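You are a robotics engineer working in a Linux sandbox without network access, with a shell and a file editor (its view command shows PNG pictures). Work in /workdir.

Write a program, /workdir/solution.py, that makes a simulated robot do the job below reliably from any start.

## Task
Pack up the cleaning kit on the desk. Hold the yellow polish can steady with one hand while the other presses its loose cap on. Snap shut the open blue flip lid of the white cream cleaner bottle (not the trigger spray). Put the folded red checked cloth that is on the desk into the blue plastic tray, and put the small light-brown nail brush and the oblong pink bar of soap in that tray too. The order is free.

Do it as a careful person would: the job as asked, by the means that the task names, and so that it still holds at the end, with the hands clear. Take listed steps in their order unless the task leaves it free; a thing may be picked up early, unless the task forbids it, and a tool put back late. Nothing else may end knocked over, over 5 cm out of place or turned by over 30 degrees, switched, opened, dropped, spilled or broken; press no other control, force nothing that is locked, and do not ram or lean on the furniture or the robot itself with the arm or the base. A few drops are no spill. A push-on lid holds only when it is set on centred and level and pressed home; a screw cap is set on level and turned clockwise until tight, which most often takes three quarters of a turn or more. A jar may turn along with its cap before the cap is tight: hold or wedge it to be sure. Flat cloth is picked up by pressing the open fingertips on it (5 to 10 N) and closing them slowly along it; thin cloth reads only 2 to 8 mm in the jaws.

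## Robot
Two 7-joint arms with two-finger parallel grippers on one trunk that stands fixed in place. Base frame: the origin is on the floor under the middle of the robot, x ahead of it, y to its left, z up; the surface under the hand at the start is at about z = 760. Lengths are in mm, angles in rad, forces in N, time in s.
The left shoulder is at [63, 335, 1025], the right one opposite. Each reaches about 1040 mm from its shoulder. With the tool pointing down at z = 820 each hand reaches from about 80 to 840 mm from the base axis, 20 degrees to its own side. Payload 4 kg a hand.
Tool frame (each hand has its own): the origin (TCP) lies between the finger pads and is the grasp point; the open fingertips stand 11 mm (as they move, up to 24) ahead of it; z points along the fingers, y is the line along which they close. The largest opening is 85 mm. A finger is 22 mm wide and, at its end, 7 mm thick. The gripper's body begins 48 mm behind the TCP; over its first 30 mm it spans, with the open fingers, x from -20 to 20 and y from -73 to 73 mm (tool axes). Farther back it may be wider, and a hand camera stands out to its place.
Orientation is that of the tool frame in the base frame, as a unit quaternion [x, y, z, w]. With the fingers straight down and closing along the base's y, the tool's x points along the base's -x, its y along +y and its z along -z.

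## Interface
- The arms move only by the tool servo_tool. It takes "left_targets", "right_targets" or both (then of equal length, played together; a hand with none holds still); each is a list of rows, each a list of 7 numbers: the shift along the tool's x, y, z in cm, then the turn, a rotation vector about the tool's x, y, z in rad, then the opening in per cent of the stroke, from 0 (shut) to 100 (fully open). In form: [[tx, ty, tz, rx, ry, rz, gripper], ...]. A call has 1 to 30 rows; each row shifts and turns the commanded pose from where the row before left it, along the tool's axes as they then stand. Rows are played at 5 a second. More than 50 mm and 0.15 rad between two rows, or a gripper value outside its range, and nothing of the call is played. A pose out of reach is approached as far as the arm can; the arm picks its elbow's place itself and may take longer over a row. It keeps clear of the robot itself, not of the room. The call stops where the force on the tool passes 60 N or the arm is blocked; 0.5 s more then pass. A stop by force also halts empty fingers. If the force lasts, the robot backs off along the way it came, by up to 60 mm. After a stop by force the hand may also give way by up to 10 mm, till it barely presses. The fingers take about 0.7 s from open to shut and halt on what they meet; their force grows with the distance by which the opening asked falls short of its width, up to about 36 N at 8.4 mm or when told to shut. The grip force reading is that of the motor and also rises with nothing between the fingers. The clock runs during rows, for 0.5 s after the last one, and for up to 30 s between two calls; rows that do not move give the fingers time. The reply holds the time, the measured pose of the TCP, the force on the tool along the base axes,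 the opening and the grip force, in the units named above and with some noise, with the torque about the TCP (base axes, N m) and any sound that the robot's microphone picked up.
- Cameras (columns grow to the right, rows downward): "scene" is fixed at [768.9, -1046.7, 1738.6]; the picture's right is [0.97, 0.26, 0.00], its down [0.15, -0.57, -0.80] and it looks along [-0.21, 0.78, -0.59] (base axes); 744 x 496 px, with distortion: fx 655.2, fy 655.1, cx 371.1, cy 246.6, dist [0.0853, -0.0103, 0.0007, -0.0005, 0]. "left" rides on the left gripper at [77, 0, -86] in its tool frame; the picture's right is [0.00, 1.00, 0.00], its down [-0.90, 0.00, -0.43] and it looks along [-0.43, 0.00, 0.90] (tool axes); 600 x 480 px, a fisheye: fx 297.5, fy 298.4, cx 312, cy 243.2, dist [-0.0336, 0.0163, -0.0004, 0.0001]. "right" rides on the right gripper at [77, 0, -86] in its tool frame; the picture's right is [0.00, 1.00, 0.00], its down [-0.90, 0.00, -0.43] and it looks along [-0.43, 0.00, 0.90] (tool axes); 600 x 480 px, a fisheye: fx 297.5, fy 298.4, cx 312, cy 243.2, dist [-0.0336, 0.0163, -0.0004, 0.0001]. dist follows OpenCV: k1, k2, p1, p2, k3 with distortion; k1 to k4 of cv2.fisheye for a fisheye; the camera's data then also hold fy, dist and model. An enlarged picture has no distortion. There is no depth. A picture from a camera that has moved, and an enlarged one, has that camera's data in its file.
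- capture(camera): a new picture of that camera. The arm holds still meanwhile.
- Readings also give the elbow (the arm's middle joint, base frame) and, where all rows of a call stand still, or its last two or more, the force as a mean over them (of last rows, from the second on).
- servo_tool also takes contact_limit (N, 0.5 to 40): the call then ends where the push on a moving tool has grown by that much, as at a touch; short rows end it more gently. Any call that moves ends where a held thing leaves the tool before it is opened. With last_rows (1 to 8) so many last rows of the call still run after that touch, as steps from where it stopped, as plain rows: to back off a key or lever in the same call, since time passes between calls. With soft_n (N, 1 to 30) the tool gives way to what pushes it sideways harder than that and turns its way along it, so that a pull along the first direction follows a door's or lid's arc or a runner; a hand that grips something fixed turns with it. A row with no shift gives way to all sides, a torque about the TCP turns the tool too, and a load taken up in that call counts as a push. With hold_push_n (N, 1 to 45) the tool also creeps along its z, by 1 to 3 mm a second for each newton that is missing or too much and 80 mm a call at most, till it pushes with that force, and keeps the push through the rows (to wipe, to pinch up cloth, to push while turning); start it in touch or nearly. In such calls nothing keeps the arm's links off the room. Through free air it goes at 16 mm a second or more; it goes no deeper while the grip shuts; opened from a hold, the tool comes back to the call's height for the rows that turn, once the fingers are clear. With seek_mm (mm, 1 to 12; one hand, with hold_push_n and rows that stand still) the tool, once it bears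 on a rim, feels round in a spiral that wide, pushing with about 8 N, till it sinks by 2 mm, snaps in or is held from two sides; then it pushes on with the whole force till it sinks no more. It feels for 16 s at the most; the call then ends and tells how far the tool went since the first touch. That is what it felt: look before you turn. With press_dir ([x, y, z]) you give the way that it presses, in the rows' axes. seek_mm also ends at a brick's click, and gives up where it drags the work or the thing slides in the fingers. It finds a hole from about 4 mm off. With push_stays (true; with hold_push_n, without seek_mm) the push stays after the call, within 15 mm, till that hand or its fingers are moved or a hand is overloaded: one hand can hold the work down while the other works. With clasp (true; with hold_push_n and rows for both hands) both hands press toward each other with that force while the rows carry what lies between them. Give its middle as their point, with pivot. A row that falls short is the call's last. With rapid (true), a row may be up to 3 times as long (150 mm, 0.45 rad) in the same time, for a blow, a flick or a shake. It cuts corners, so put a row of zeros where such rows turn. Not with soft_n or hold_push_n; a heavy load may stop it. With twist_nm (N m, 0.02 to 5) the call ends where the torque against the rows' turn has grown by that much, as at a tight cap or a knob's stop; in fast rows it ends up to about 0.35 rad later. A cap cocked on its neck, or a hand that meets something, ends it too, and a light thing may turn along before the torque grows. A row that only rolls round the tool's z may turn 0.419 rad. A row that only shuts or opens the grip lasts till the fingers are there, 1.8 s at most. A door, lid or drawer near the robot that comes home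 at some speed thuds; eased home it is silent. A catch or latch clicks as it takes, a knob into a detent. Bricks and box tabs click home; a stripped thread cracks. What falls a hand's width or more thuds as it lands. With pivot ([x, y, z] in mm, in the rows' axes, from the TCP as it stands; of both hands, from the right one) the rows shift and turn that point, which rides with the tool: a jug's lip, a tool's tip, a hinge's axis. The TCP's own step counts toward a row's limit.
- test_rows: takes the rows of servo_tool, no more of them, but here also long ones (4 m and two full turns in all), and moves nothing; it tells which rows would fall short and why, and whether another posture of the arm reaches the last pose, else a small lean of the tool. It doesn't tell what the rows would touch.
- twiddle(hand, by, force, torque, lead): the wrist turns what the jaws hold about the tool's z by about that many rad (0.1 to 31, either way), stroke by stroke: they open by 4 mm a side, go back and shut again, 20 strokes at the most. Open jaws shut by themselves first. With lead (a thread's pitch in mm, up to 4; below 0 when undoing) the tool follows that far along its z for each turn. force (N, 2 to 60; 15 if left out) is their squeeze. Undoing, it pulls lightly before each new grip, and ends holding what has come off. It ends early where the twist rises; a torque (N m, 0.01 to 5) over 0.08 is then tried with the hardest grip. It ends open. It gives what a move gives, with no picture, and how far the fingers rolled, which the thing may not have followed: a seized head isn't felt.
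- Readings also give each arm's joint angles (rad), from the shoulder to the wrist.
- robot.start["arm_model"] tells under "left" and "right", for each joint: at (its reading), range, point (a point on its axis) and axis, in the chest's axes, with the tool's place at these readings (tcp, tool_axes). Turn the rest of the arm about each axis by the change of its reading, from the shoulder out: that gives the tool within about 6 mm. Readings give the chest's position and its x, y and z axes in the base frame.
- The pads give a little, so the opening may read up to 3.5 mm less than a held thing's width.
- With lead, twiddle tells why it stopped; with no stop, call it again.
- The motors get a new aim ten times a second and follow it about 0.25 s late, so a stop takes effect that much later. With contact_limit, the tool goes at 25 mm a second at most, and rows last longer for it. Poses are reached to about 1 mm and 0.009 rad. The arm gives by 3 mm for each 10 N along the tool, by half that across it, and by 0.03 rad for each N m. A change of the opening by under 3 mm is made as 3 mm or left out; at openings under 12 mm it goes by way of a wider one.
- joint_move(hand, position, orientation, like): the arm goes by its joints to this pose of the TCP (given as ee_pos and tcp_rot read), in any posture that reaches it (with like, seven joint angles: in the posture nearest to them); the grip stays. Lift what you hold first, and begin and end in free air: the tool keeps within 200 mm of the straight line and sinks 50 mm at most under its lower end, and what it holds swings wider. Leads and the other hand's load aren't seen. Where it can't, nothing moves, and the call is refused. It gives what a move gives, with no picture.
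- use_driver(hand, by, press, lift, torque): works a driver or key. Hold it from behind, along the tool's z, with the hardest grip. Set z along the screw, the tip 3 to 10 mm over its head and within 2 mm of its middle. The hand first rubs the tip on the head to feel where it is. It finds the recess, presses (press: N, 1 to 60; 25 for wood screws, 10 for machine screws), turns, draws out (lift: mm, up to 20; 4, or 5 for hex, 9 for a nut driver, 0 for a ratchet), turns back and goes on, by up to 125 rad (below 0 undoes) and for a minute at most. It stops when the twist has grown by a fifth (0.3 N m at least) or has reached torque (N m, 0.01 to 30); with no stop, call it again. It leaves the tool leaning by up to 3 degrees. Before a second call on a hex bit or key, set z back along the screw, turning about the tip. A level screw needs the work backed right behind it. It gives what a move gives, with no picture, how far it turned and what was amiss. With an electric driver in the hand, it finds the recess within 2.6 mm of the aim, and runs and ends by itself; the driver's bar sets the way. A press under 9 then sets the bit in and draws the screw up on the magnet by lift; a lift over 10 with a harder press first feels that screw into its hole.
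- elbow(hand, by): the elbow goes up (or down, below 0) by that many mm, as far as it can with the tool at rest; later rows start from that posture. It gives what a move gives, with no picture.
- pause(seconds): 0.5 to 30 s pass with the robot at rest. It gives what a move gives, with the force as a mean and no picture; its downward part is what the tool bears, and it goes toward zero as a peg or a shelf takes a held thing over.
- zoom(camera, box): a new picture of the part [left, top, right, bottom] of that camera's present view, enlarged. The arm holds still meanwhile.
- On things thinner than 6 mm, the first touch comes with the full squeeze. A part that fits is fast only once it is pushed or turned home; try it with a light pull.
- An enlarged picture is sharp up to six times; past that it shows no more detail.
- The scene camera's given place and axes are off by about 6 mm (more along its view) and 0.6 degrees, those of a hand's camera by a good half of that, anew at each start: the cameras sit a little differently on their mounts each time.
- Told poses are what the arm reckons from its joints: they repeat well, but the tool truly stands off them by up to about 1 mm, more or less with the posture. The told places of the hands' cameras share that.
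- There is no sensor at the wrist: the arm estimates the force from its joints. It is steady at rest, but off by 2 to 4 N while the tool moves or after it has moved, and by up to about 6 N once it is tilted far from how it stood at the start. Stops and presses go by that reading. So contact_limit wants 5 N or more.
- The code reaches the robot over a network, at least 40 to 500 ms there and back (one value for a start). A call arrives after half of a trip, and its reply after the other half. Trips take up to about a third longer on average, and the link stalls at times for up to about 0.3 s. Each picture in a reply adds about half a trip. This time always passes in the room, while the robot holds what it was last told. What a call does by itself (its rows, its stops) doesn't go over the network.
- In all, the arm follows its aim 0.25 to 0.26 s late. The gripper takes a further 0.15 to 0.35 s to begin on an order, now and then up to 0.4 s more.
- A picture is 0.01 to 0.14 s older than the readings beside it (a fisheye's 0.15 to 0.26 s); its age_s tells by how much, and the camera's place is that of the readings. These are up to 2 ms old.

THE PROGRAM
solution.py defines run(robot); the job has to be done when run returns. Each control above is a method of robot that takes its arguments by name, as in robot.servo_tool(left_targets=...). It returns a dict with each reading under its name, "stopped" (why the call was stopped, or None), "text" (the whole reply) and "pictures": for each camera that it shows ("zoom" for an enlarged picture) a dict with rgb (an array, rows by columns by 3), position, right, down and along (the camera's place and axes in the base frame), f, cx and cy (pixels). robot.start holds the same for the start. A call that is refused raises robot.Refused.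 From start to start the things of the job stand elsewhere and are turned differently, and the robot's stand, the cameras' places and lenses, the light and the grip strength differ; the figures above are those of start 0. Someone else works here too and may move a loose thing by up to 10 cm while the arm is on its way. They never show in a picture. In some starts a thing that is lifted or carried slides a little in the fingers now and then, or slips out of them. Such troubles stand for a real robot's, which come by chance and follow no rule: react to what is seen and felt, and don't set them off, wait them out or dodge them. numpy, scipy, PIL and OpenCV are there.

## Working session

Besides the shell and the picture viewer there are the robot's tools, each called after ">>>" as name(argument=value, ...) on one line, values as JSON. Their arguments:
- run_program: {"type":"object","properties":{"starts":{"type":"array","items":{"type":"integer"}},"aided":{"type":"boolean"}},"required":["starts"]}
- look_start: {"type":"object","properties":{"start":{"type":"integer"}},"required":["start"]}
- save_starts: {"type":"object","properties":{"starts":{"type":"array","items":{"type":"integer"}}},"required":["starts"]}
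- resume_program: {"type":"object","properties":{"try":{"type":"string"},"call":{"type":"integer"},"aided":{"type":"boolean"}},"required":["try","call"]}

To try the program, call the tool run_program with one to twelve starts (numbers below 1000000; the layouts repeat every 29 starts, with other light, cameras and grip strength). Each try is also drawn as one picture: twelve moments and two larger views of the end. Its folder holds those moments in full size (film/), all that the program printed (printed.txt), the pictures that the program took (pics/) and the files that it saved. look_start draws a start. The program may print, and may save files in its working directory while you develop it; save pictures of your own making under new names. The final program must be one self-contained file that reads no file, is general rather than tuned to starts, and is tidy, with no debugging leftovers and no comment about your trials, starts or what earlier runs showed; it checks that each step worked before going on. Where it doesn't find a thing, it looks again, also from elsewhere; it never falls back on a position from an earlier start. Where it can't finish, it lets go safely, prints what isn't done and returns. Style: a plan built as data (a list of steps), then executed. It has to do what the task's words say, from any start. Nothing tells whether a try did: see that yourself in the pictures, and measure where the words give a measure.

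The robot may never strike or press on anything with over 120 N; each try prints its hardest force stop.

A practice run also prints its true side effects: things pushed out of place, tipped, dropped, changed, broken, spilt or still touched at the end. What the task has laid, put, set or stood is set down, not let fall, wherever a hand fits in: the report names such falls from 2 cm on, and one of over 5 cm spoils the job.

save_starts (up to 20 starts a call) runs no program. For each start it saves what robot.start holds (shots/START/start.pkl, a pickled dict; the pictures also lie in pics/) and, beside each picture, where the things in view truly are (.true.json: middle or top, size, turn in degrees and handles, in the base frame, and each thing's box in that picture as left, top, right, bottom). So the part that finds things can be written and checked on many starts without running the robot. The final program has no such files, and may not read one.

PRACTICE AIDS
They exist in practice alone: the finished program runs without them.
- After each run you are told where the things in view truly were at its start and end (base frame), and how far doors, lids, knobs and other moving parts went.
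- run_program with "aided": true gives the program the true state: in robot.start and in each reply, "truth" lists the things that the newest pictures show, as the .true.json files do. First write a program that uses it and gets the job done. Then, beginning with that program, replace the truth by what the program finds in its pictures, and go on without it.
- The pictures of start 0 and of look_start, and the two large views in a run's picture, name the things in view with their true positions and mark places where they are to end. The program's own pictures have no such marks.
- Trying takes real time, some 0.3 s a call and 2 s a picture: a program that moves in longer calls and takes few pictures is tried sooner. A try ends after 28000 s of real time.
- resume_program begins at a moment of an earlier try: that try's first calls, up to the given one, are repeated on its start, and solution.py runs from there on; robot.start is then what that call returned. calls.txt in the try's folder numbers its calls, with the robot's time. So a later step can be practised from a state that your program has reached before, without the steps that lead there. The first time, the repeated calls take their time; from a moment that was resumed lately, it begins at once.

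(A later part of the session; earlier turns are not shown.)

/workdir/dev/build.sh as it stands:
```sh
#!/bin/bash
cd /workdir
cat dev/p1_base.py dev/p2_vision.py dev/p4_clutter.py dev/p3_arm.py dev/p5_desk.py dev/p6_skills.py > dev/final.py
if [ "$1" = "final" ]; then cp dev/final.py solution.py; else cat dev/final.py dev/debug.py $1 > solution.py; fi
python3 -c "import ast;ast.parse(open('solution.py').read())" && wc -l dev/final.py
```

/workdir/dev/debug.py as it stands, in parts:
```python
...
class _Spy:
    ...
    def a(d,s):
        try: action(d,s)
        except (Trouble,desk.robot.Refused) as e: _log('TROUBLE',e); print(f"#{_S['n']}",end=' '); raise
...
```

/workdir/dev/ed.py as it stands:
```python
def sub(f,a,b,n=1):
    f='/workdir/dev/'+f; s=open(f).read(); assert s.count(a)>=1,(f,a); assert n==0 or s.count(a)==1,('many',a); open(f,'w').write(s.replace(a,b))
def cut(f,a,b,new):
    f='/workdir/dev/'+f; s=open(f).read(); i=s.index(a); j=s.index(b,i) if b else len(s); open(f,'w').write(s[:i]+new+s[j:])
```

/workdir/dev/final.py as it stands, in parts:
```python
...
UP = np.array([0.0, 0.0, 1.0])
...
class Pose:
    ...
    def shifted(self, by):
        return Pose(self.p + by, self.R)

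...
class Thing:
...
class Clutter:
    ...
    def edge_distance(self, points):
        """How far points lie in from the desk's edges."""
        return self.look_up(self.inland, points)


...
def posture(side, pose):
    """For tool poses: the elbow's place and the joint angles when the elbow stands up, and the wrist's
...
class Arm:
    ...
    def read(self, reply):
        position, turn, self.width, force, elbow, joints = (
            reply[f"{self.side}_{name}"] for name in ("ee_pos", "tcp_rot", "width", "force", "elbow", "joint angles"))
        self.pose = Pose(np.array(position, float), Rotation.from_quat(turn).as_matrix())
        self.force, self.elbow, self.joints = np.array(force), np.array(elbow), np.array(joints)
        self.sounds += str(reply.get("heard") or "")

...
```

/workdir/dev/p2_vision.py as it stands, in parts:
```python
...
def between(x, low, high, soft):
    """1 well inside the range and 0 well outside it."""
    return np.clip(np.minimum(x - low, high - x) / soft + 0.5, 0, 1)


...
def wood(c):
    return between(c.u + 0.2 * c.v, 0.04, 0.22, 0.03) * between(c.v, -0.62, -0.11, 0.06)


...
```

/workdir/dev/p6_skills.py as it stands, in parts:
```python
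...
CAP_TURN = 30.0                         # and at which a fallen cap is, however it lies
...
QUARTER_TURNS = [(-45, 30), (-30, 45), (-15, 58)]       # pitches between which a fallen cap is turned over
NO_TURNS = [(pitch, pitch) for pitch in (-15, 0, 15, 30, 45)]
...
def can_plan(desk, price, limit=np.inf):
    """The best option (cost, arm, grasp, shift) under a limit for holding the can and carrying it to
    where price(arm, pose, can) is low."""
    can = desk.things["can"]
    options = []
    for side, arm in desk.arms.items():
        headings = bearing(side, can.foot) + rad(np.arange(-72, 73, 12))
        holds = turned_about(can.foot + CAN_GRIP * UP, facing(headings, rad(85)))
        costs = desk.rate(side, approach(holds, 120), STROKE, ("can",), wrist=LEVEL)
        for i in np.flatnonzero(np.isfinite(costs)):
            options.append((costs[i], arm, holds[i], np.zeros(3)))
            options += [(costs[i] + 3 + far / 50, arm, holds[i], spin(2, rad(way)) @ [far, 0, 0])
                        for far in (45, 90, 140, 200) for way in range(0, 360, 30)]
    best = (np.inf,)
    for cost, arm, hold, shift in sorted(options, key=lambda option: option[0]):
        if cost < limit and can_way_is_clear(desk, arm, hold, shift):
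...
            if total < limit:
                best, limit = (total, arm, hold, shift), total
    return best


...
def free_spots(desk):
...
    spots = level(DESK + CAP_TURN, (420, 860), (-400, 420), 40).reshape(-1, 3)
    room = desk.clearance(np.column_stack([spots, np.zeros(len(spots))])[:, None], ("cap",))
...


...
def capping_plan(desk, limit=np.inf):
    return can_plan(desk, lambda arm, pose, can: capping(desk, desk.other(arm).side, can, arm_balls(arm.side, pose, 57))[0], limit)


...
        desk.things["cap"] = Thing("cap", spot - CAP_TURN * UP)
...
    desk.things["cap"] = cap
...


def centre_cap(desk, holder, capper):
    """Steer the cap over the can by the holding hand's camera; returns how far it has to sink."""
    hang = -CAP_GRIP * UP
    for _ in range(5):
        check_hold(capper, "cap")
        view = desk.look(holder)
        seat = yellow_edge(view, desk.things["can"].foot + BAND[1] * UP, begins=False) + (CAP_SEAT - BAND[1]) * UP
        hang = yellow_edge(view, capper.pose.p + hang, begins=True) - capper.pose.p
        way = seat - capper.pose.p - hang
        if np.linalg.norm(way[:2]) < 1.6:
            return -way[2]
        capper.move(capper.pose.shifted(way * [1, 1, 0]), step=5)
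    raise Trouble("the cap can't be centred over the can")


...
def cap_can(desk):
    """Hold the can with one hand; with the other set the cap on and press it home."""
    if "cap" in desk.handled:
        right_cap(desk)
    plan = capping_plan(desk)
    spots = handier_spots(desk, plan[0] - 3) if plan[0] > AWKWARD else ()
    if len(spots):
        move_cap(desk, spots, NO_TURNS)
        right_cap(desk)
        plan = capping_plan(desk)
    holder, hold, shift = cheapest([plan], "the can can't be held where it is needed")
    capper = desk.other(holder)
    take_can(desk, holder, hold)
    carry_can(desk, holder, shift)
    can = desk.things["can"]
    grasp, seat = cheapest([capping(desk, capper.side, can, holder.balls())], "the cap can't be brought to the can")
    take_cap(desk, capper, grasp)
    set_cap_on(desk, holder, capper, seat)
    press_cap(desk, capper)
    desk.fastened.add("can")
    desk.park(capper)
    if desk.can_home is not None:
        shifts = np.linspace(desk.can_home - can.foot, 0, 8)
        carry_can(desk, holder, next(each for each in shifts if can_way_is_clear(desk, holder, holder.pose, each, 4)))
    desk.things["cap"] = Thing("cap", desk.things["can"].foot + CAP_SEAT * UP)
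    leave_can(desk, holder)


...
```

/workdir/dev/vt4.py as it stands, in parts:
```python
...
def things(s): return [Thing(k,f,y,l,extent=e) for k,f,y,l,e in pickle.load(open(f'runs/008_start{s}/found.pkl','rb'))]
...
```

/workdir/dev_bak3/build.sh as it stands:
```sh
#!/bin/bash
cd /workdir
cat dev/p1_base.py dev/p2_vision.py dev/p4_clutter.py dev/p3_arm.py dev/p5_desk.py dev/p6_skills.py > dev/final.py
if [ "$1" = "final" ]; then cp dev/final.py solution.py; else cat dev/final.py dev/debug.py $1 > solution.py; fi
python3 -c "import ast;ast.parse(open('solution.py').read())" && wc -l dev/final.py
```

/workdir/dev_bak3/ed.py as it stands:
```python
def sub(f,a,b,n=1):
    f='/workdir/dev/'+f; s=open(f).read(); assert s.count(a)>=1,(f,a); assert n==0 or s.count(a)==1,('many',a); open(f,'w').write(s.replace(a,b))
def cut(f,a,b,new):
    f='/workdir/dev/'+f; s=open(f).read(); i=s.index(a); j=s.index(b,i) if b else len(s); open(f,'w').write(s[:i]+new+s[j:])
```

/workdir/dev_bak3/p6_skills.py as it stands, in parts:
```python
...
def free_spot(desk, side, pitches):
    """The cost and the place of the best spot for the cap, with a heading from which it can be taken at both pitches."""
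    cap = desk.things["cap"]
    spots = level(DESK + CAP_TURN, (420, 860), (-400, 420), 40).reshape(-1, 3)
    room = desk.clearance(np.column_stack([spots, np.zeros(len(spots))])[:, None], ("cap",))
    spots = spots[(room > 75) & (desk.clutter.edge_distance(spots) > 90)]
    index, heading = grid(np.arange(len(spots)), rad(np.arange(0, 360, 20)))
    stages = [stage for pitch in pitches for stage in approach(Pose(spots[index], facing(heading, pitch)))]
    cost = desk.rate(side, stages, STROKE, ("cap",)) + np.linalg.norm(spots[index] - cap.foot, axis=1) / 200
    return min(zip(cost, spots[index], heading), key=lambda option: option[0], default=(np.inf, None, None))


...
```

```bash
cd /workdir && cat > /tmp/e.py <<'EOF'
exec(open('/workdir/dev/ed.py').read())
f='p6_skills.py'
cut(f,'def handier_spots(','def centre_cap(','''def handier_spots(desk, limit):
    """The spots from which capping would cost least, if that is less than this."""
    cap, spots, costs = desk.things["cap"], free_spots(desk), []
    for spot in spots:
        desk.things["cap"] = Thing("cap", spot - CAP_TURN * UP)
        costs.append(capping_plan(desk, limit)[0])
        limit = min(limit, costs[-1] + 1)
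    desk.things["cap"] = cap
    return spots[np.less(costs, limit)]


''')
sub(f,'''    """Places for the middle of the cap that have room round them, the nearest first."""''','''    """Places for the middle of the cap that have room round them."""''')
sub(f,'''    spots = spots[(room > 75) & (desk.clutter.edge_distance(spots) > 90)]
    return spots[np.argsort(np.linalg.norm(spots - desk.things["cap"].foot, axis=1))]
''','''    return spots[(room > 75) & (desk.clutter.edge_distance(spots) > 90)]
''')
sub(f,'handier_spots(desk, min(plan[0] - 2, 14)) if plan[0] > 12 else ()','handier_spots(desk, plan[0] - 3) if plan[0] > AWKWARD else ()')
sub(f,'''QUARTER_TURNS = ''','''AWKWARD = 12                            # a cost of capping over which the cap is first stood elsewhere
QUARTER_TURNS = ''')
sub(f,'''            total = cost + price(arm, hold.shifted(shift), replace(can, foot=can.foot + shift))
''','''            stretch = max(posture(arm.side, hold.shifted(shift))[2] - 680, 0) / 8
            total = cost + stretch + price(arm, hold.shifted(shift), replace(can, foot=can.foot + shift))
''')
EOF
python3 /tmp/e.py && dev/build.sh && sed -i 's/min(plan\[0\] - 2, 14)) if plan\[0\] > 12/plan[0] - 3) if plan[0] > AWKWARD/' dev/pt5.py && (timeout 560 python3 dev/pt5.py 1 40 250 > /tmp/a1.txt &  timeout 560 python3 dev/pt5.py 2 60 0 > /tmp/a2.txt; wait); grep "MOVE\|FAIL\|NOROUTE\|bad\|left[1-9]" /tmp/a1.txt; echo; grep "MOVE\|FAIL\|NOROUTE\|bad\|left[1-9]\| c1[0-9]" /tmp/a2.txt
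```

```text
1706 dev/final.py
9: can[ 907. -297.] cap[-107.  108.] cinf | FAIL t21
10: can[ 907. -258.] cap[-108.   69.] cinf MOVE0.9 r h0 p30>[820. -40.] c11 | r h-19 p85 [-173.  100.] far485 cap 3.2 l h-45 p31 left0 t43
8: can[ 764. -274.] cap[-16. 134.] cinf MOVE0.5 r h18 p15>[740. -40.] c2 | l h-41 p85 [0. 0.] far631 cap 0.9 r h30 p12 t9
17: can[ 821. -210.] cap[-70.  70.] c14 MOVE0.7 l h-36 p30>[780.   0.] c2 | l h-11 p85 [0. 0.] far675 cap 1.0 r h30 p22 t12
15: can[ 796. -250.] cap[  7. 109.] cinf MOVE1.1 r h-18 p30>[780.   0.] c2 | l h-38 p85 [0. 0.] far641 cap 0.7 r h15 p22 t8
8: can[ 811. -216.] cap[-63.  76.] c14 MOVE0.8 l h-36 p30>[780.   0.] c2 | l h-24 p85 [0. 0.] far641 cap 0.9 r h15 p22 t12
15: can[ 798. -266.] cap[  6. 126.] cinf MOVE0.7 r h0 p30>[820. -40.] c2 | l h-39 p85 [0. 0.] far652 cap 1.0 r h15 p22 t7
12: can[ 813. -196.] cap[-62. 107.] cinf MOVE0.7 l h-27 p30>[780.  40.] c2 | l h-23 p85 [0. 0.] far632 cap 1.3 r h30 p22 t11
16: can[ 702. -230.] cap[47. 90.] cinf MOVE2.2 r h-45 p15>[780. -80.] c2 | l h-41 p85 [0. 0.] far557 cap 1.1 r h0 p12 t5
17: can[ 862. -245.] cap[-110.  105.] c13 MOVE0.5 r h18 p15>[740. -40.] c5 | l h-36 p85 [-78. -45.] far658 cap 0.6 r h0 p22 left0 t74
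9: can[ 848. -289.] cap[-48. 100.] cinf MOVE0.8 r h0 p15>[740. -40.] c6 | l h-26 p85 [-39.  22.] far671 cap 0.5 r h0 p22 left0 t58
3: can[ 729. -329.] cap[ 19. 138.] cinf MOVE0.4 r h9 p15>[ 780. -120.] c2 | l h-57 p85 [0. 0.] far653 cap 1.0 r h0 p12 t7
1: can[ 853. -249.] cap[-49. 110.] cinf MOVE1.3 r h9 p15>[ 780. -360.] c5 | l h-36 p85 [0. 0.] far684 cap 3.1 r h30 p31 t33
5: can[ 855. -211.] cap[ -6. 122.] cinf MOVE1.5 r h0 p30>[ 820. -360.] c4 | l h-46 p85 [0. 0.] far674 cap 2.7 r h0 p31 t17
1: can[ 813. -244.] cap[-10. 106.] cinf MOVE2.1 r h-18 p15>[ 780. -360.] c3 | l h-49 p85 [0. 0.] far660 cap 1.6 r h30 p22 t7
9: can[ 911. -238.] cap[-111.   48.] cinf MOVE1.5 r h9 p15>[700.  80.] c13 | r h-18 p85 [-100.  173.] far594 cap 5.4 l h-90 p39 left0 t24
14: can[ 886. -251.] cap[-82. 112.] cinf MOVE0.5 r h18 p30>[820. -40.] c7 | l h-35 p85 [-90.   0.] far642 cap 1.3 r h15 p22 left0 t88
5: can[ 909. -186.] cap[-60.  97.] cinf MOVE0.9 r h18 p30>[820.  40.] c8 | l h-31 p85 [-39. -23.] far675 cap 3.6 r h15 p31 left0 t50
15: can[ 794. -233.] cap[ 9. 92.] cinf MOVE2.0 r h-45 p30>[780.   0.] c3 | l h-26 p85 [0. 0.] far638 cap 0.3 r h30 p22 t11
18: can[ 720. -279.] cap[84. 89.] cinf MOVE1.9 r h-45 p30>[ 820. -400.] c4 | l h-67 p85 [0. 0.] far641 cap 1.0 r h0 p12 t7
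bad 1

5: can[928. 213.] cap[ -81. -301.] c10 | l h-8 p85 [-173. -100.] far444 cap 3.1 r h15 p31 left0 t2
8: can[ 731. -231.] cap[19. 91.] c15 MOVE1.0 l h-54 p30>[740. -40.] c2 | l h-28 p85 [0. 0.] far589 cap 0.1 r h30 p12 t10
15: can[ 898. -130.] cap[-95.  -9.] c11 | l h-17 p85 [-70. 121.] far548 cap 3.8 r h60 p31 left0 t2
5: can[925. 214.] cap[ -74. -305.] c10 | l h-8 p85 [-173. -100.] far440 cap 3.0 r h15 p31 left0 t2
8: can[ 733. -227.] cap[13. 86.] c17 MOVE1.0 l h-54 p30>[780. -40.] c2 | l h-28 p85 [0. 0.] far589 cap 0.4 r h15 p22 t10
15: can[ 899. -131.] cap[-99.  -9.] c11 | l h-17 p85 [-70. 121.] far549 cap 3.8 r h60 p31 left0 t2
5: can[924. 211.] cap[ -72. -301.] c10 | l h-8 p85 [-173. -100.] far441 cap 2.9 r h15 p31 left0 t2
8: can[ 731. -231.] cap[15. 93.] cinf MOVE0.7 l h-54 p30>[780. -40.] c2 | l h-28 p85 [0. 0.] far590 cap 0.4 r h15 p22 t10
15: can[ 898. -128.] cap[-92. -13.] c10 | l h-17 p85 [-70. 121.] far547 cap 3.7 r h60 p31 left0 t2
bad 0
```

>>> run_program(starts=[95,67,68,72,73,77], aided=true)

```text
start 95: the program ran to its end; ended at 373 s after 159 calls; force stops 0; side effects: none; picture: runs/023_start95/film.png
truly, at the start (base frame, mm): furniture polish can middle [732.0, -226.0, 857.0], turned -81.0 degrees; cream cleaner flip lid middle [570.0, -280.0, 987.0], turned to 80.0 degrees (shut 0.0, open 150.0); checked cloth middle [468.0, 227.0, 765.0], its own corners [[565.0, 131.0, 761.0], [553.0, 131.0, 768.0], [568.0, 173.0, 766.0], [564.0, 148.0, 764.0]], 25% lying open; blue plastic tray middle [503.0, -97.0, 790.0], turned -7.0 degrees; nail brush middle [756.0, 148.0, 777.0], turned 93.0 degrees; bar of soap middle [782.0, 266.0, 775.0], turned 15.0 degrees
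truly, at the end (base frame, mm): furniture polish can middle [732.0, -227.0, 857.0], turned -82.0 degrees; cream cleaner flip lid middle [570.0, -300.0, 970.0], turned to -0.0 degrees (shut 0.0, open 150.0); checked cloth middle [506.0, -45.0, 781.0], its own corners [[575.0, -58.0, 765.0], [571.0, -63.0, 765.0], [575.0, -108.0, 765.0], [555.0, -114.0, 765.0]], 16% lying open; blue plastic tray middle [503.0, -97.0, 790.0], turned -7.0 degrees; nail brush middle [554.0, -181.0, 781.0], turned 128.0 degrees; bar of soap middle [474.0, -172.0, 779.0], turned -67.0 degrees; cream cleaner middle [570.0, -300.0, 863.0], turned 0.0 degrees; lid middle [732.0, -227.0, 950.0], turned 20.0 degrees; spray bottle trigger middle [894.0, 294.0, 985.0], turned to -0.0 degrees (shut 0.0, open 20.0); tumbler middle [770.0, -630.0, 806.0], turned 0.0 degrees
truly, parts that move: cream cleaner flip lid turns from 0 (shut) to 150 (open) degrees: 80 at the start, -0 to 80 on the way, -0 at the end; spray bottle trigger turns from 0 (shut) to 20 (open) degrees: -0 at the start, -0 to -0 on the way, -0 at the end
All done.

start 67: the program ran to its end; ended at 338 s after 144 calls; force stops 0; side effects: none; picture: runs/023_start67/film.png
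truly, at the start (base frame, mm): furniture polish can middle [862.0, -50.0, 857.0], turned 83.0 degrees; cream cleaner flip lid middle [620.0, -330.0, 987.0], turned to 80.0 degrees (shut 0.0, open 150.0); checked cloth middle [518.0, 177.0, 765.0], its own corners [[615.0, 81.0, 761.0], [603.0, 81.0, 768.0], [618.0, 123.0, 766.0], [614.0, 98.0, 764.0]], 25% lying open; blue plastic tray middle [454.0, -78.0, 790.0], turned -90.0 degrees; nail brush middle [853.0, 234.0, 777.0], turned 49.0 degrees; bar of soap middle [692.0, 195.0, 775.0], turned -84.0 degrees; cream cleaner middle [620.0, -350.0, 863.0], turned 0.0 degrees
truly, at the end (base frame, mm): furniture polish can middle [863.0, -51.0, 857.0], turned 84.0 degrees; cream cleaner flip lid middle [620.0, -350.0, 970.0], turned to -0.0 degrees (shut 0.0, open 150.0); checked cloth middle [399.0, -72.0, 785.0], its own corners [[418.0, -172.0, 771.0], [378.0, -116.0, 765.0], [334.0, -132.0, 767.0], [334.0, -110.0, 765.0]], 15% lying open; blue plastic tray middle [454.0, -78.0, 790.0], turned -90.0 degrees; nail brush middle [519.0, -131.0, 781.0], turned -90.0 degrees; bar of soap middle [535.0, -28.0, 779.0], turned -46.0 degrees; cream cleaner middle [620.0, -350.0, 863.0], turned 0.0 degrees
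truly, parts that move: cream cleaner flip lid turns from 0 (shut) to 150 (open) degrees: 80 at the start, -0 to 80 on the way, -0 at the end; spray bottle trigger turns from 0 (shut) to 20 (open) degrees: -0 at the start, -0 to -0 on the way, -0 at the end
#61 the soap is not quite where it was
All done.

start 68: the program ran to its end; ended at 649 s after 278 calls; force stops 0; side effects: none; picture: runs/023_start68/film.png
truly, at the start (base frame, mm): furniture polish can middle [905.0, -141.0, 857.0], turned 130.0 degrees; cream cleaner flip lid middle [620.0, -330.0, 987.0], turned to 80.0 degrees (shut 0.0, open 150.0); checked cloth middle [518.0, 177.0, 765.0], its own corners [[615.0, 81.0, 761.0], [603.0, 81.0, 768.0], [618.0, 123.0, 766.0], [614.0, 98.0, 764.0]], 25% lying open; blue plastic tray middle [414.0, -204.0, 790.0], turned -178.0 degrees; nail brush middle [873.0, 264.0, 777.0], turned -96.0 degrees; bar of soap middle [720.0, 276.0, 775.0], turned -55.0 degrees; cream cleaner middle [620.0, -350.0, 863.0], turned 0.0 degrees
truly, at the end (base frame, mm): furniture polish can middle [909.0, -144.0, 857.0], turned 132.0 degrees; cream cleaner flip lid middle [620.0, -350.0, 970.0], turned to -0.0 degrees (shut 0.0, open 150.0); checked cloth middle [412.0, -155.0, 782.0], its own corners [[484.0, -174.0, 765.0], [476.0, -170.0, 767.0], [483.0, -216.0, 770.0], [488.0, -210.0, 765.0]], 16% lying open; blue plastic tray middle [414.0, -204.0, 790.0], turned -178.0 degrees; nail brush middle [475.0, -277.0, 781.0], turned 138.0 degrees; bar of soap middle [398.0, -286.0, 779.0], turned -88.0 degrees; cream cleaner middle [620.0, -350.0, 863.0], turned 0.0 degrees
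truly, parts that move: cream cleaner flip lid turns from 0 (shut) to 150 (open) degrees: 80 at the start, -0 to 80 on the way, -0 at the end; spray bottle trigger turns from 0 (shut) to 20 (open) degrees: -0 at the start, -0 to -0 on the way, -0 at the end; middle desk drawer slides from 0 (shut) to 380 (open) mm: 0 at the start, 0 to 0 on the way, 0 at the end
#84 the left hand was stopped: r3 the held thing left the tool
#144 the right hand was stopped: r11 the held thing left the tool
All done.

start 72: the program ran to its end; ended at 325 s after 138 calls; force stops 0; side effects: none; picture: runs/023_start72/film.png
truly, at the start (base frame, mm): furniture polish can middle [885.0, -116.0, 857.0], turned -36.0 degrees; cream cleaner flip lid middle [620.0, -280.0, 987.0], turned to 80.0 degrees (shut 0.0, open 150.0); checked cloth middle [518.0, 227.0, 765.0], its own corners [[615.0, 131.0, 761.0], [603.0, 131.0, 768.0], [618.0, 173.0, 766.0], [614.0, 148.0, 764.0]], 25% lying open; blue plastic tray middle [422.0, -68.0, 790.0], turned -2.0 degrees; nail brush middle [621.0, 58.0, 777.0], turned 56.0 degrees; bar of soap middle [820.0, 337.0, 775.0], turned 115.0 degrees; cream cleaner middle [620.0, -300.0, 863.0], turned 0.0 degrees
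truly, at the end (base frame, mm): furniture polish can middle [886.0, -116.0, 857.0], turned -36.0 degrees; cream cleaner flip lid middle [620.0, -300.0, 970.0], turned to -0.0 degrees (shut 0.0, open 150.0); checked cloth middle [421.0, -12.0, 780.0], its own corners [[490.0, -41.0, 765.0], [487.0, -39.0, 767.0], [493.0, -71.0, 766.0], [497.0, -67.0, 765.0]], 17% lying open; blue plastic tray middle [422.0, -68.0, 790.0], turned -2.0 degrees; nail brush middle [367.0, -131.0, 781.0], turned 28.0 degrees; bar of soap middle [471.0, -137.0, 779.0], turned 148.0 degrees; cream cleaner middle [620.0, -300.0, 863.0], turned 0.0 degrees
truly, parts that move: cream cleaner flip lid turns from 0 (shut) to 150 (open) degrees: 80 at the start, -0 to 80 on the way, -0 at the end; spray bottle trigger turns from 0 (shut) to 20 (open) degrees: -0 at the start, -0 to -0 on the way, -0 at the end; left desk drawer slides from 0 (shut) to 380 (open) mm: 0 at the start, 0 to 0 on the way, 0 at the end
All done.

start 73: the program ran to its end; ended at 326 s after 151 calls; force stops 0; side effects: none; picture: runs/023_start73/film.png
truly, at the start (base frame, mm): furniture polish can middle [893.0, -129.0, 857.0], turned -15.0 degrees; cream cleaner flip lid middle [620.0, -280.0, 987.0], turned to 80.0 degrees (shut 0.0, open 150.0); checked cloth middle [518.0, 227.0, 765.0], its own corners [[615.0, 131.0, 761.0], [603.0, 131.0, 768.0], [618.0, 173.0, 766.0], [614.0, 148.0, 764.0]], 25% lying open; blue plastic tray middle [531.0, -75.0, 790.0], turned 179.0 degrees; nail brush middle [760.0, 112.0, 777.0], turned -72.0 degrees; bar of soap middle [774.0, 274.0, 775.0], turned 57.0 degrees
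truly, at the end (base frame, mm): furniture polish can middle [893.0, -130.0, 857.0], turned -15.0 degrees; cream cleaner flip lid middle [620.0, -300.0, 970.0], turned to -0.0 degrees (shut 0.0, open 150.0); checked cloth middle [530.0, -31.0, 780.0], its own corners [[612.0, -48.0, 765.0], [602.0, -51.0, 766.0], [620.0, -76.0, 780.0], [616.0, -92.0, 767.0]], 17% lying open; blue plastic tray middle [531.0, -75.0, 790.0], turned 179.0 degrees; nail brush middle [476.0, -141.0, 783.0], turned -136.0 degrees; bar of soap middle [574.0, -141.0, 779.0], turned -46.0 degrees; cream cleaner middle [620.0, -300.0, 863.0], turned 0.0 degrees
truly, parts that move: cream cleaner flip lid turns from 0 (shut) to 150 (open) degrees: 80 at the start, -0 to 80 on the way, -0 at the end; spray bottle trigger turns from 0 (shut) to 20 (open) degrees: -0 at the start, -0 to -0 on the way, -0 at the end
#99 the brush is not where it was
All done.

start 77: the program ran to its end; ended at 295 s after 132 calls; force stops 0; side effects: none; picture: runs/023_start77/film.png
truly, at the start (base frame, mm): furniture polish can middle [845.0, 128.0, 857.0], turned 99.0 degrees; cream cleaner flip lid middle [620.0, -280.0, 987.0], turned to 80.0 degrees (shut 0.0, open 150.0); checked cloth middle [518.0, 227.0, 765.0], its own corners [[615.0, 131.0, 761.0], [603.0, 131.0, 768.0], [618.0, 173.0, 766.0], [614.0, 148.0, 764.0]], 25% lying open; blue plastic tray middle [469.0, -95.0, 790.0], turned 104.0 degrees; nail brush middle [869.0, -39.0, 777.0], turned -40.0 degrees; bar of soap middle [691.0, 283.0, 775.0], turned 29.0 degrees; cream cleaner middle [620.0, -300.0, 863.0], turned 0.0 degrees
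truly, at the end (base frame, mm): furniture polish can middle [846.0, 128.0, 857.0], turned 99.0 degrees; cream cleaner flip lid middle [620.0, -300.0, 970.0], turned to -0.0 degrees (shut 0.0, open 150.0); checked cloth middle [517.0, -81.0, 780.0], its own corners [[549.0, -181.0, 774.0], [499.0, -145.0, 766.0], [469.0, -166.0, 776.0], [467.0, -167.0, 767.0]], 18% lying open; blue plastic tray middle [469.0, -95.0, 790.0], turned 104.0 degrees; nail brush middle [406.0, -174.0, 781.0], turned -138.0 degrees; bar of soap middle [389.0, -91.0, 779.0], turned -1.0 degrees; cream cleaner middle [620.0, -300.0, 863.0], turned 0.0 degrees
truly, parts that move: cream cleaner flip lid turns from 0 (shut) to 150 (open) degrees: 80 at the start, -0 to 80 on the way, -0 at the end; spray bottle trigger turns from 0 (shut) to 20 (open) degrees: -0 at the start, -0 to -0 on the way, -0 at the end; left desk drawer slides from 0 (shut) to 380 (open) mm: 0 at the start, 0 to 0 on the way, 0 at the end
All done.
```

```bash
cd /workdir && for s in 95 67 68 72 73 77; do echo "--- $s"; grep "NEAR\|TROUBLE\|JUMP\|NONE" runs/023_start$s/log.txt | grep -v "checked cloth\|l can -" | cut -c1-150; done; echo; grep -B8 -A22 "TROUBLE" runs/023_start73/log.txt | cut -c1-160
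```

```text
--- 95
   NEAR#89 l soap 7 ball6
   NEAR#90 l soap 7 ball6
   NEAR#126 l tray 9 ball26
   NEAR#156 l tray 9 ball26
--- 67
   JUMP#59-60 bar of soap [692,195,775] [683,98,775] -84.0 -84.0 0
TROUBLE the soap is not quite where it was
   NEAR#74 l tray 7 ball19
   NEAR#75 l tray 7 ball19
--- 68
TROUBLE the left hand was stopped: r3 the held thing left the tool
TROUBLE the right hand was stopped: r11 the held thing left the tool
   JUMP#145-146 lid [833,-120,789] [836,-98,789] 82.0 -98.0 90
   NEAR#225 r cap 9 ball9
   NEAR#226 r cap 9 ball9
   JUMP#271-272 lid [786,66,950] [906,-143,951] 63.0 65.0 1
--- 72
   JUMP#132-133 lid [840,-37,950] [886,-116,956] -44.0 -44.0 0
--- 73
   see#99 brush 3 NONE {'centre': [476.0, -141.0, 783.0], 'yaw': -136.0, 'tilt': 7, 'foot_top_z': [764.0, 802.0], 'n': 99}    
TROUBLE the brush is not where it was
   JUMP#145-146 lid [823,-8,950] [892,-130,956] -16.0 -16.0 0
   JUMP#146-147 lid [892,-130,956] [893,-130,950] -16.0 -16.0 0
--- 77
   NEAR#89 l soap 9 ball6
   JUMP#125-126 lid [724,59,950] [846,128,956] 0.0 0.0 0

#90 t190 l 11 6 [476.1,-138.7,792.2] [-136,24] F[-0,-1,3] w35.6 J[-0.6,1,0.1,1.1,1.6] STOP r10 touch  [brush [-2,1,9] t1]
#91 t192 l 2 [476.1,-138.7,792.1] [-136,24] F[-0,-1,2] w49.7 J[-0.6,1,0.1,1.1,1.6]   [brush [-2,-2,9] t7]
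#92 t193 l 5 [475.5,-138.5,867.2] [-136,24] F[0,-1,0] w49.7 J[-0.6,1,0.1,1.2,1.6]   
#93 t195 l 2 [475.4,-138.8,866.6] [-136,24] F[1,-0,1] w85.3 J[-0.6,1,0.1,1.2,1.6]   
#94 t198 l 13 [338.9,-158.7,884.2] [-49,12] F[2,-1,1] w85.3 J[0.1,1.6,-0,0.8,-0.2]   
#96 t200 l 4 [424.6,-83.4,883.2] [-49,12] F[2,-0,-0] w85.3 J[0,1.6,-0,0.7,0]   
#98 t202 l 4 [512.7,-6.4,883.2] [-49,12] F[1,-0,1] w85.3 J[0,1.6,-0.1,0.7,0.3]   
   see#99 brush 3 NONE {'centre': [476.0, -141.0, 783.0], 'yaw': -136.0, 'tilt': 7, 'foot_top_z': [764.0, 802.0], 'n': 99}    
TROUBLE the brush is not where it was
== let_go left cpu28
== let_go right cpu28
== carry_out put the nail brush in the tray cpu28
#100 t207 l 16 [538.2,479.7,1130.9] [-5,14] F[2,-0,0] w85.3 J[0.3,1.3,-0.2,1.4,0.6]   
#101 t209 r 5 [440.7,-339.7,1130.1] [5,36] F[-1,-0,1] w84.8 J[-0.3,2,-0.4,0.8,0.5]   
#102 t211 r swing [440.2,-339.9,1130.2] [5,36] F[-2,-1,2] w84.8 J[0,2,-0.2,0.8,0.3]   
#104 t214 l 11 [440.7,118.9,1129.6] [-5,36] F[4,0,1] w85.3 J[-0.3,1.8,0.5,0.9,-0.9]   
#106 t217 l 8 [640.1,300,1128.8] [-0,28] F[4,0,0] w85.3 J[0,1.3,0,1,-0.1]   
#108 t221 r 9 [639.1,-139.9,1130.7] [5,28] F[-1,1,1] w84.8 J[-0.3,1.2,0.3,1.1,-0.4]   
   see#109 can 4 [896,-132] 0  q0.77 err[3,-3] z857 tilt0
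   see#109 cap 4 [801,-140] 0  q0.86 err[1,0] z786 tilt0
   see#109 bottle 4 [620,-299] 278 lid0 q0.80 err[0,1] -172d z863 tilt0
   see#109 tray 4 [533,-75] 89  q0.80 err[2,-0] -0d z790 tilt0
   see#109 cloth 4 [539,-20] 2  [176,137,30] err[9,11] z780 tiltNone
   see#109 soap 4 [575,-141] -49  q0.76 err[1,-0] -3d z779 tilt0
   see#109 brush 4 [468,-132] 45 tip1 q0.66 err[-8,9] 1d z783 tilt7
#110 t228 l 6 [540,478.8,1129.8] [-5,14] F[2,-0,-0] w85.3 J[0.1,1.3,-0.1,1.4,0.5]   
#111 t232 r 10 [452,-265.6,884.7] [26,12] F[-0,-0,1] w84.8 J[-0.4,2.1,0.1,0.5,0.2]   
#113 t234 r 4 [401.9,-165.3,885.5] [26,12] F[-1,0,2] w84.8 J[-0.4,2.2,0.2,0.5,-0.2]   
#115 t236 r 4 [350.6,-61.1,885.1] [26,12] F[-1,0,2] w84.8 J[-0.3,2.1,0.3,0.6,-0.6]   
   see#116 brush 3 [477,-140] 44  q0.82 err[1,1] -0d z783 tilt7
== carry_out press the cap on the can cpu37
```

View /workdir/runs/023_start73/film.png

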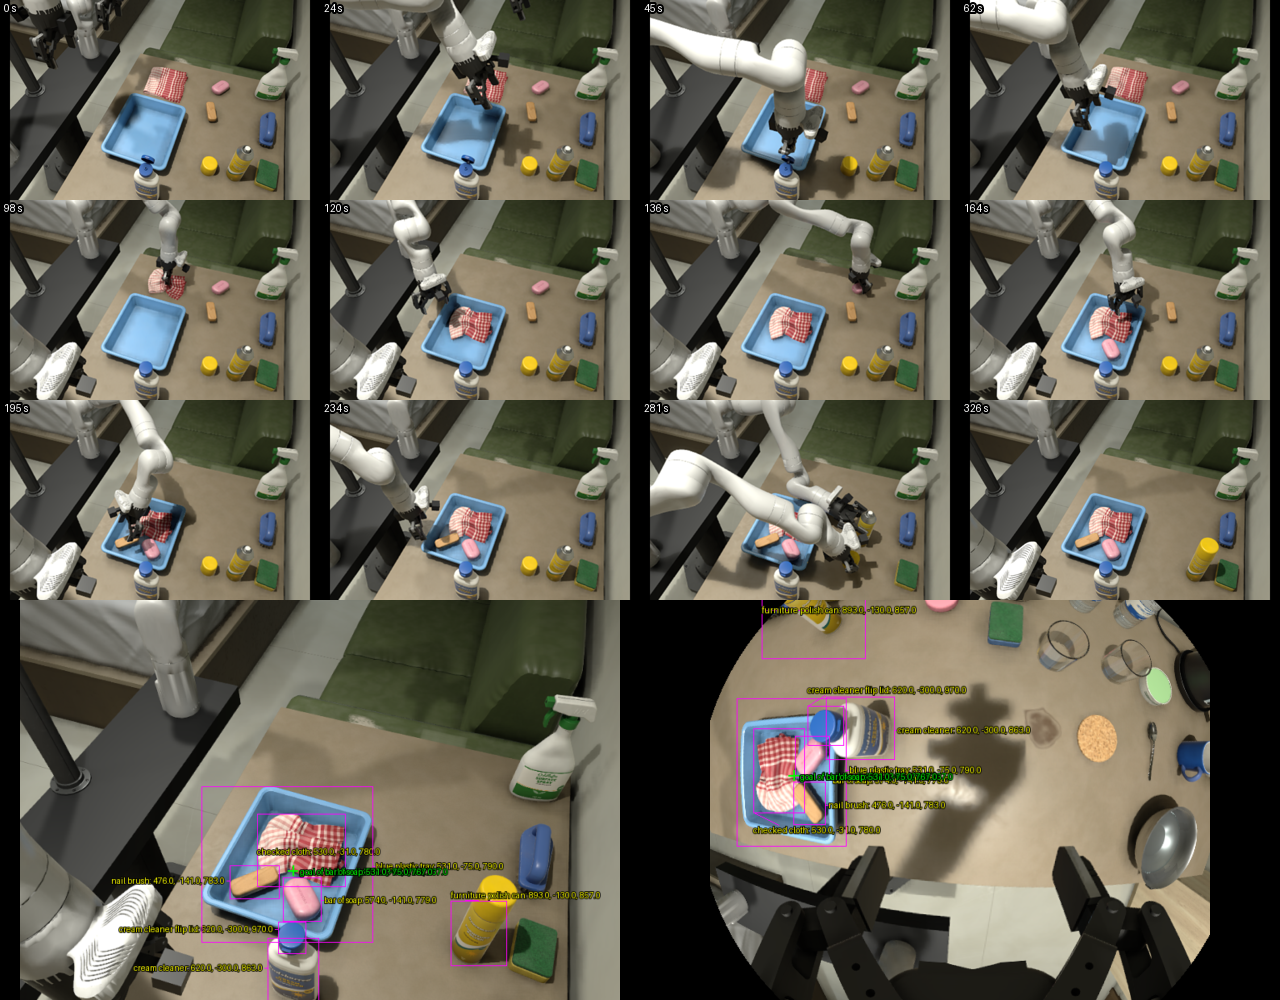

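```bash
cd /workdir && cat dev/v5.py | head -30; python3 dev/v5.py 023_start73:95:brush 023_start73:97:brush 023_start73:99:brush 023_start73:116:brush
```

```text
exec(open('dev/vlib.py').read())
# usage: v5.py run:n:kind ...
ims=[]
for a in sys.argv[1:]:
    run,n,k=a.split(':'); n=int(n); ds=[d['n'] for d in pickle.load(open(f'runs/{run}/views.pkl','rb'))]; n=min(ds,key=lambda m:abs(m-n))
    v=runviews(run,[n])[n]; t=tthing(v.d['truth'],k); ims.append(crop(v,t,230,1.9))
    p=np.round(v.project(t.foot+[0,0,t.size[2]])).astype(int).clip(4,[595,475]); sl=np.s_[p[1]-4:p[1]+5,p[0]-4:p[0]+5]
    print(a,n,'u %.2f v %.2f light %.0f'%(v.u[sl].mean(),v.v[sl].mean(),v.light[sl].mean()))
sheet(ims,3)
023_start73:95:brush 95 u -0.01 v -0.22 light 220
023_start73:97:brush 97 u 0.09 v -0.16 light 210
023_start73:99:brush 99 u -0.08 v -0.10 light 237
023_start73:116:brush 116 u 0.15 v -0.21 light 162
```

View /workdir/view/a.png

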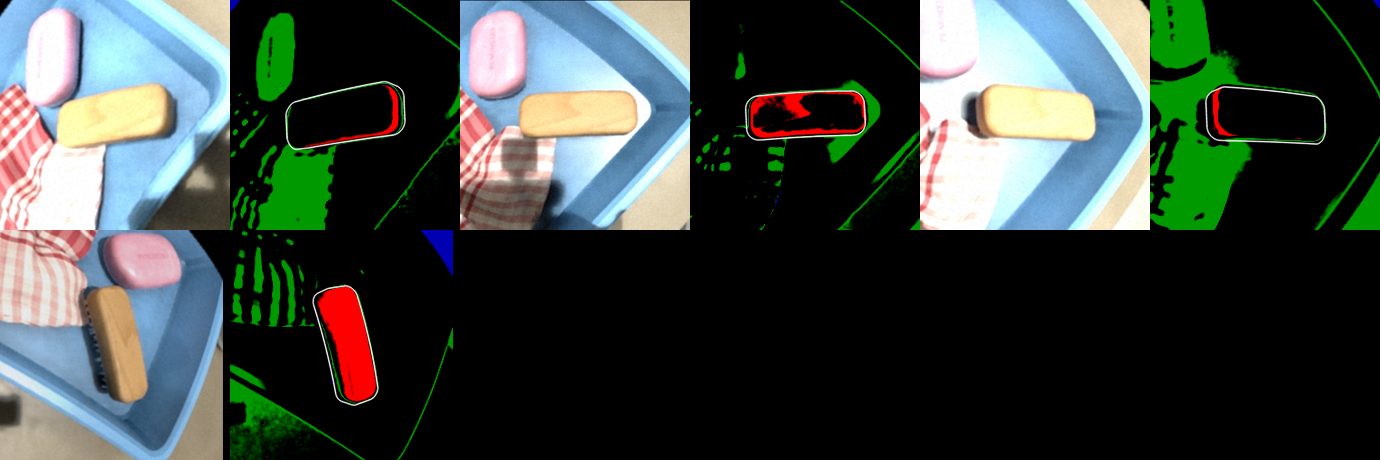

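```bash
cd /workdir && cat dev/vt15.py && (timeout 280 python3 dev/vt15.py brush $(cd runs; ls -d 016* 022* 023* 019* ) > /tmp/b0.txt; tail -12 /tmp/b0.txt | cut -c1-170)
```

```text
# replay sightings from the logged prior; summary + outliers.  usage: kinds runs
exec(open('dev/vlib.py').read())
import re
from multiprocessing import Pool
kinds=sys.argv[1].split(',')
def one(run):
    L=open(f'runs/{run}/log.txt').read(); ns=[d['n'] for d in pickle.load(open(f'runs/{run}/views.pkl','rb'))]; out=[]; seen=set()
    for m in re.finditer(r'see#(\d+) (\w+) (\d+) (.*)',L):
        n,k,c=int(m[1]),m[2],int(m[3])
        if k not in kinds or (c>=4 and (k,c) in seen and not os.environ.get('ALL')): continue
        seen.add((k,c)); i=ns.index(n); vs=list(runviews(run,ns[i-c+1:i+1]).values()); d=vs[-1].d; tr=d['truth'].get(NAMES[k])
        if not tr or tr['centre'][2]>900: continue
        th={a:Thing(a,f,y,l,*r,extent=e) for a,(f,y,l,e,*r) in d['things'].items()}
        if not th: th={a:Thing(a,f,y,l,*r,extent=e) for a,(f,y,l,e,*r) in runviews(run,[ns[i+1]])[ns[i+1]].d['things'].items() if KINDS.index(a)<KINDS.index(k)}
        o=[t for a,t in th.items() if a!=k]; near=th.get(k)
        if near is not None and c==1 and np.linalg.norm(near.foot[:2]-tr['centre'][:2])<30: near=replace(near,foot=np.array([*tr['centre'][:2],760.])+[2,-2,0])
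        t=find(k,vs,o,near,c>1 and (tr.get('tilt',0)>20 or near is None and n>10))
        out.append((k,f'{run[:3]}_{run[9:]}#{n}',c,tr.get('tilt',0)>20,*((np.linalg.norm(t.foot[:2]-tr['centre'][:2]),agreement(t,[Window(v,t,o,20) for v in vs])[0]) if t else (99,0))))
    return out
R=sum(Pool(2).map(one,sys.argv[2:],1),[])
for k in kinds:
  for fallen in (0,1):
    r=[x for x in R if x[0]==k and x[3]==fallen]
    if r: e=np.array([x[4:] for x in r]); print(k,'fallen' if fallen else 'upright',len(r),'err med %.1f p90 %.1f'%tuple(np.percentile(e[:,0],[50,90])),'q med %.2f p10 %.2f'%tuple(np.percentile(e[:,1],[50,10])),' '.join(f'{x[1]}({x[2]}):{x[4]:.0f}/{x[5]:.2f}' for x in sorted(r,key=lambda x:-x[4]) [:14] if x[4]>6 or x[5]<AGREEMENT[k]-.05))
brush upright 109 err med 1.4 p90 2.7 q med 0.86 p10 0.76 023_73#99(3):99/0.00 019_39#138(1):46/0.91 022_66#78(1):42/0.91 023_73#116(3):13/0.80
brush fallen 17 err med 1.9 p90 4.1 q med 0.89 p10 0.85 019_42#183(8):99/0.00
```

```bash
cd /workdir && cat > /tmp/e.py <<'EOF'
exec(open('/workdir/dev/ed.py').read())
sub('p2_vision.py','between(c.u + 0.2 * c.v, 0.04, 0.22, 0.03) * between(c.v, -0.62, -0.11, 0.06)','between(c.u + 0.2 * c.v, 0.04 - 0.18 * c.clipped, 0.22, 0.03) * between(c.v, -0.62, -0.11 + 0.04 * c.clipped, 0.06)')
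EOF
python3 /tmp/e.py; dev/build.sh; head -5 dev/vlib.py; timeout 500 python3 dev/vt15.py brush $(cd runs; ls -d 016* 022* 023* 019* ) | cut -c1-220;  python3 dev/v5.py 023_start73:95:brush 023_start73:97:brush 023_start73:99:brush 023_start73:116:brush
```

```text
1706 dev/final.py
import sys,time,pickle,glob; sys.path.insert(0,'.')
exec(open('dev/final.py').read())
NAMES=dict(can='furniture polish can',cap='lid',bottle='cream cleaner',cloth='checked cloth',tray='blue plastic tray',brush='nail brush',soap='bar of soap')
import os
CAL=not os.environ.get('NOCAL')
brush upright 109 err med 1.5 p90 2.7 q med 0.86 p10 0.78 019_39#138(1):46/0.91 022_66#78(1):42/0.91 023_73#116(3):13/0.80
brush fallen 17 err med 1.9 p90 4.1 q med 0.89 p10 0.85 019_42#183(8):99/0.00
023_start73:95:brush 95 u -0.01 v -0.22 light 220
023_start73:97:brush 97 u 0.09 v -0.16 light 210
023_start73:99:brush 99 u -0.08 v -0.10 light 237
023_start73:116:brush 116 u 0.15 v -0.21 light 162
```

View /workdir/view/a.png

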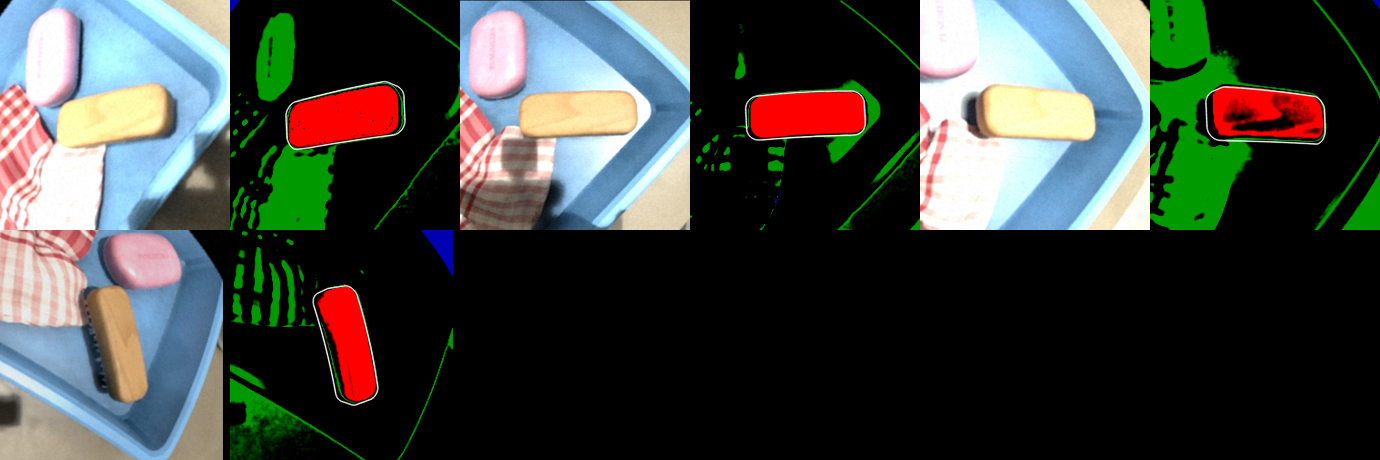

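```bash
cd /workdir && cat runs/*/log.txt | grep -o "HEARD [a-z ,]*" | sort | uniq -c; awk 'length>120{print FILENAME": "FNR": "length}' dev/final.py | wc -l; awk 'length>125{print FNR": "$0}' dev/final.py; python3 -m pyflakes dev/final.py 2>&1 | head; python3 - <<'EOF'
import ast,re
s=open('/workdir/dev/final.py').read(); t=ast.parse(s)
names=[n.name for n in ast.walk(t) if isinstance(n,(ast.FunctionDef,ast.ClassDef))]+[x.id for n in t.body if isinstance(n,ast.Assign) for y in n.targets for x in ast.walk(y) if isinstance(x,ast.Name)]
print([n for n in names if len(re.findall(r'\b'+n+r'\b',s))<2])
for f in ast.walk(t):
    if isinstance(f,ast.FunctionDef):
        st={x.id for x in ast.walk(f) if isinstance(x,ast.Name) and isinstance(x.ctx,ast.Store)}|{a.arg for a in f.args.args}
        ld={x.id for x in ast.walk(f) if isinstance(x,ast.Name) and isinstance(x.ctx,ast.Load)}
        if st-ld-{'_','self'}: print(f.name,st-ld-{'_','self'})
EOF
```

```text
      1 HEARD click
     65 HEARD click 
     58 HEARD snap 
     33 HEARD thud 
      2 HEARD thud, thud 
26
264:     return between(c.u + 0.2 * c.v, 0.04 - 0.18 * c.clipped, 0.22, 0.03) * between(c.v, -0.62, -0.11 + 0.04 * c.clipped, 0.06)
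391:         inside, outside = (view.sample(np.log(view.light + 10), tool.carry(points + mm * outward) - (shifts @ tool.R.T)[:, None])
1154:     """The arm and the poses of a planner's best grasp on a thing; where there is none, the thing is drawn out for another try."""
1307:     flip, skew, pitch, bank, slide = grid([0, 180], [-27, -18, -9, 0, 9, 18, 27], [0, 12, 24, 34, 44, 54], [-8, 0, 8], [-14, 0, 14])
1311:     grasps = Pose(thing.placed(np.column_stack([slide, 0 * slide, height + 0 * slide])), R).backed((short / -R[:, 2, 2])[:, None])
1538:     return can_plan(desk, lambda arm, pose, can: capping(desk, desk.other(arm).side, can, arm_balls(arm.side, pose, 57))[0], limit)
python3.13: No module named pyflakes
['__getitem__']
```

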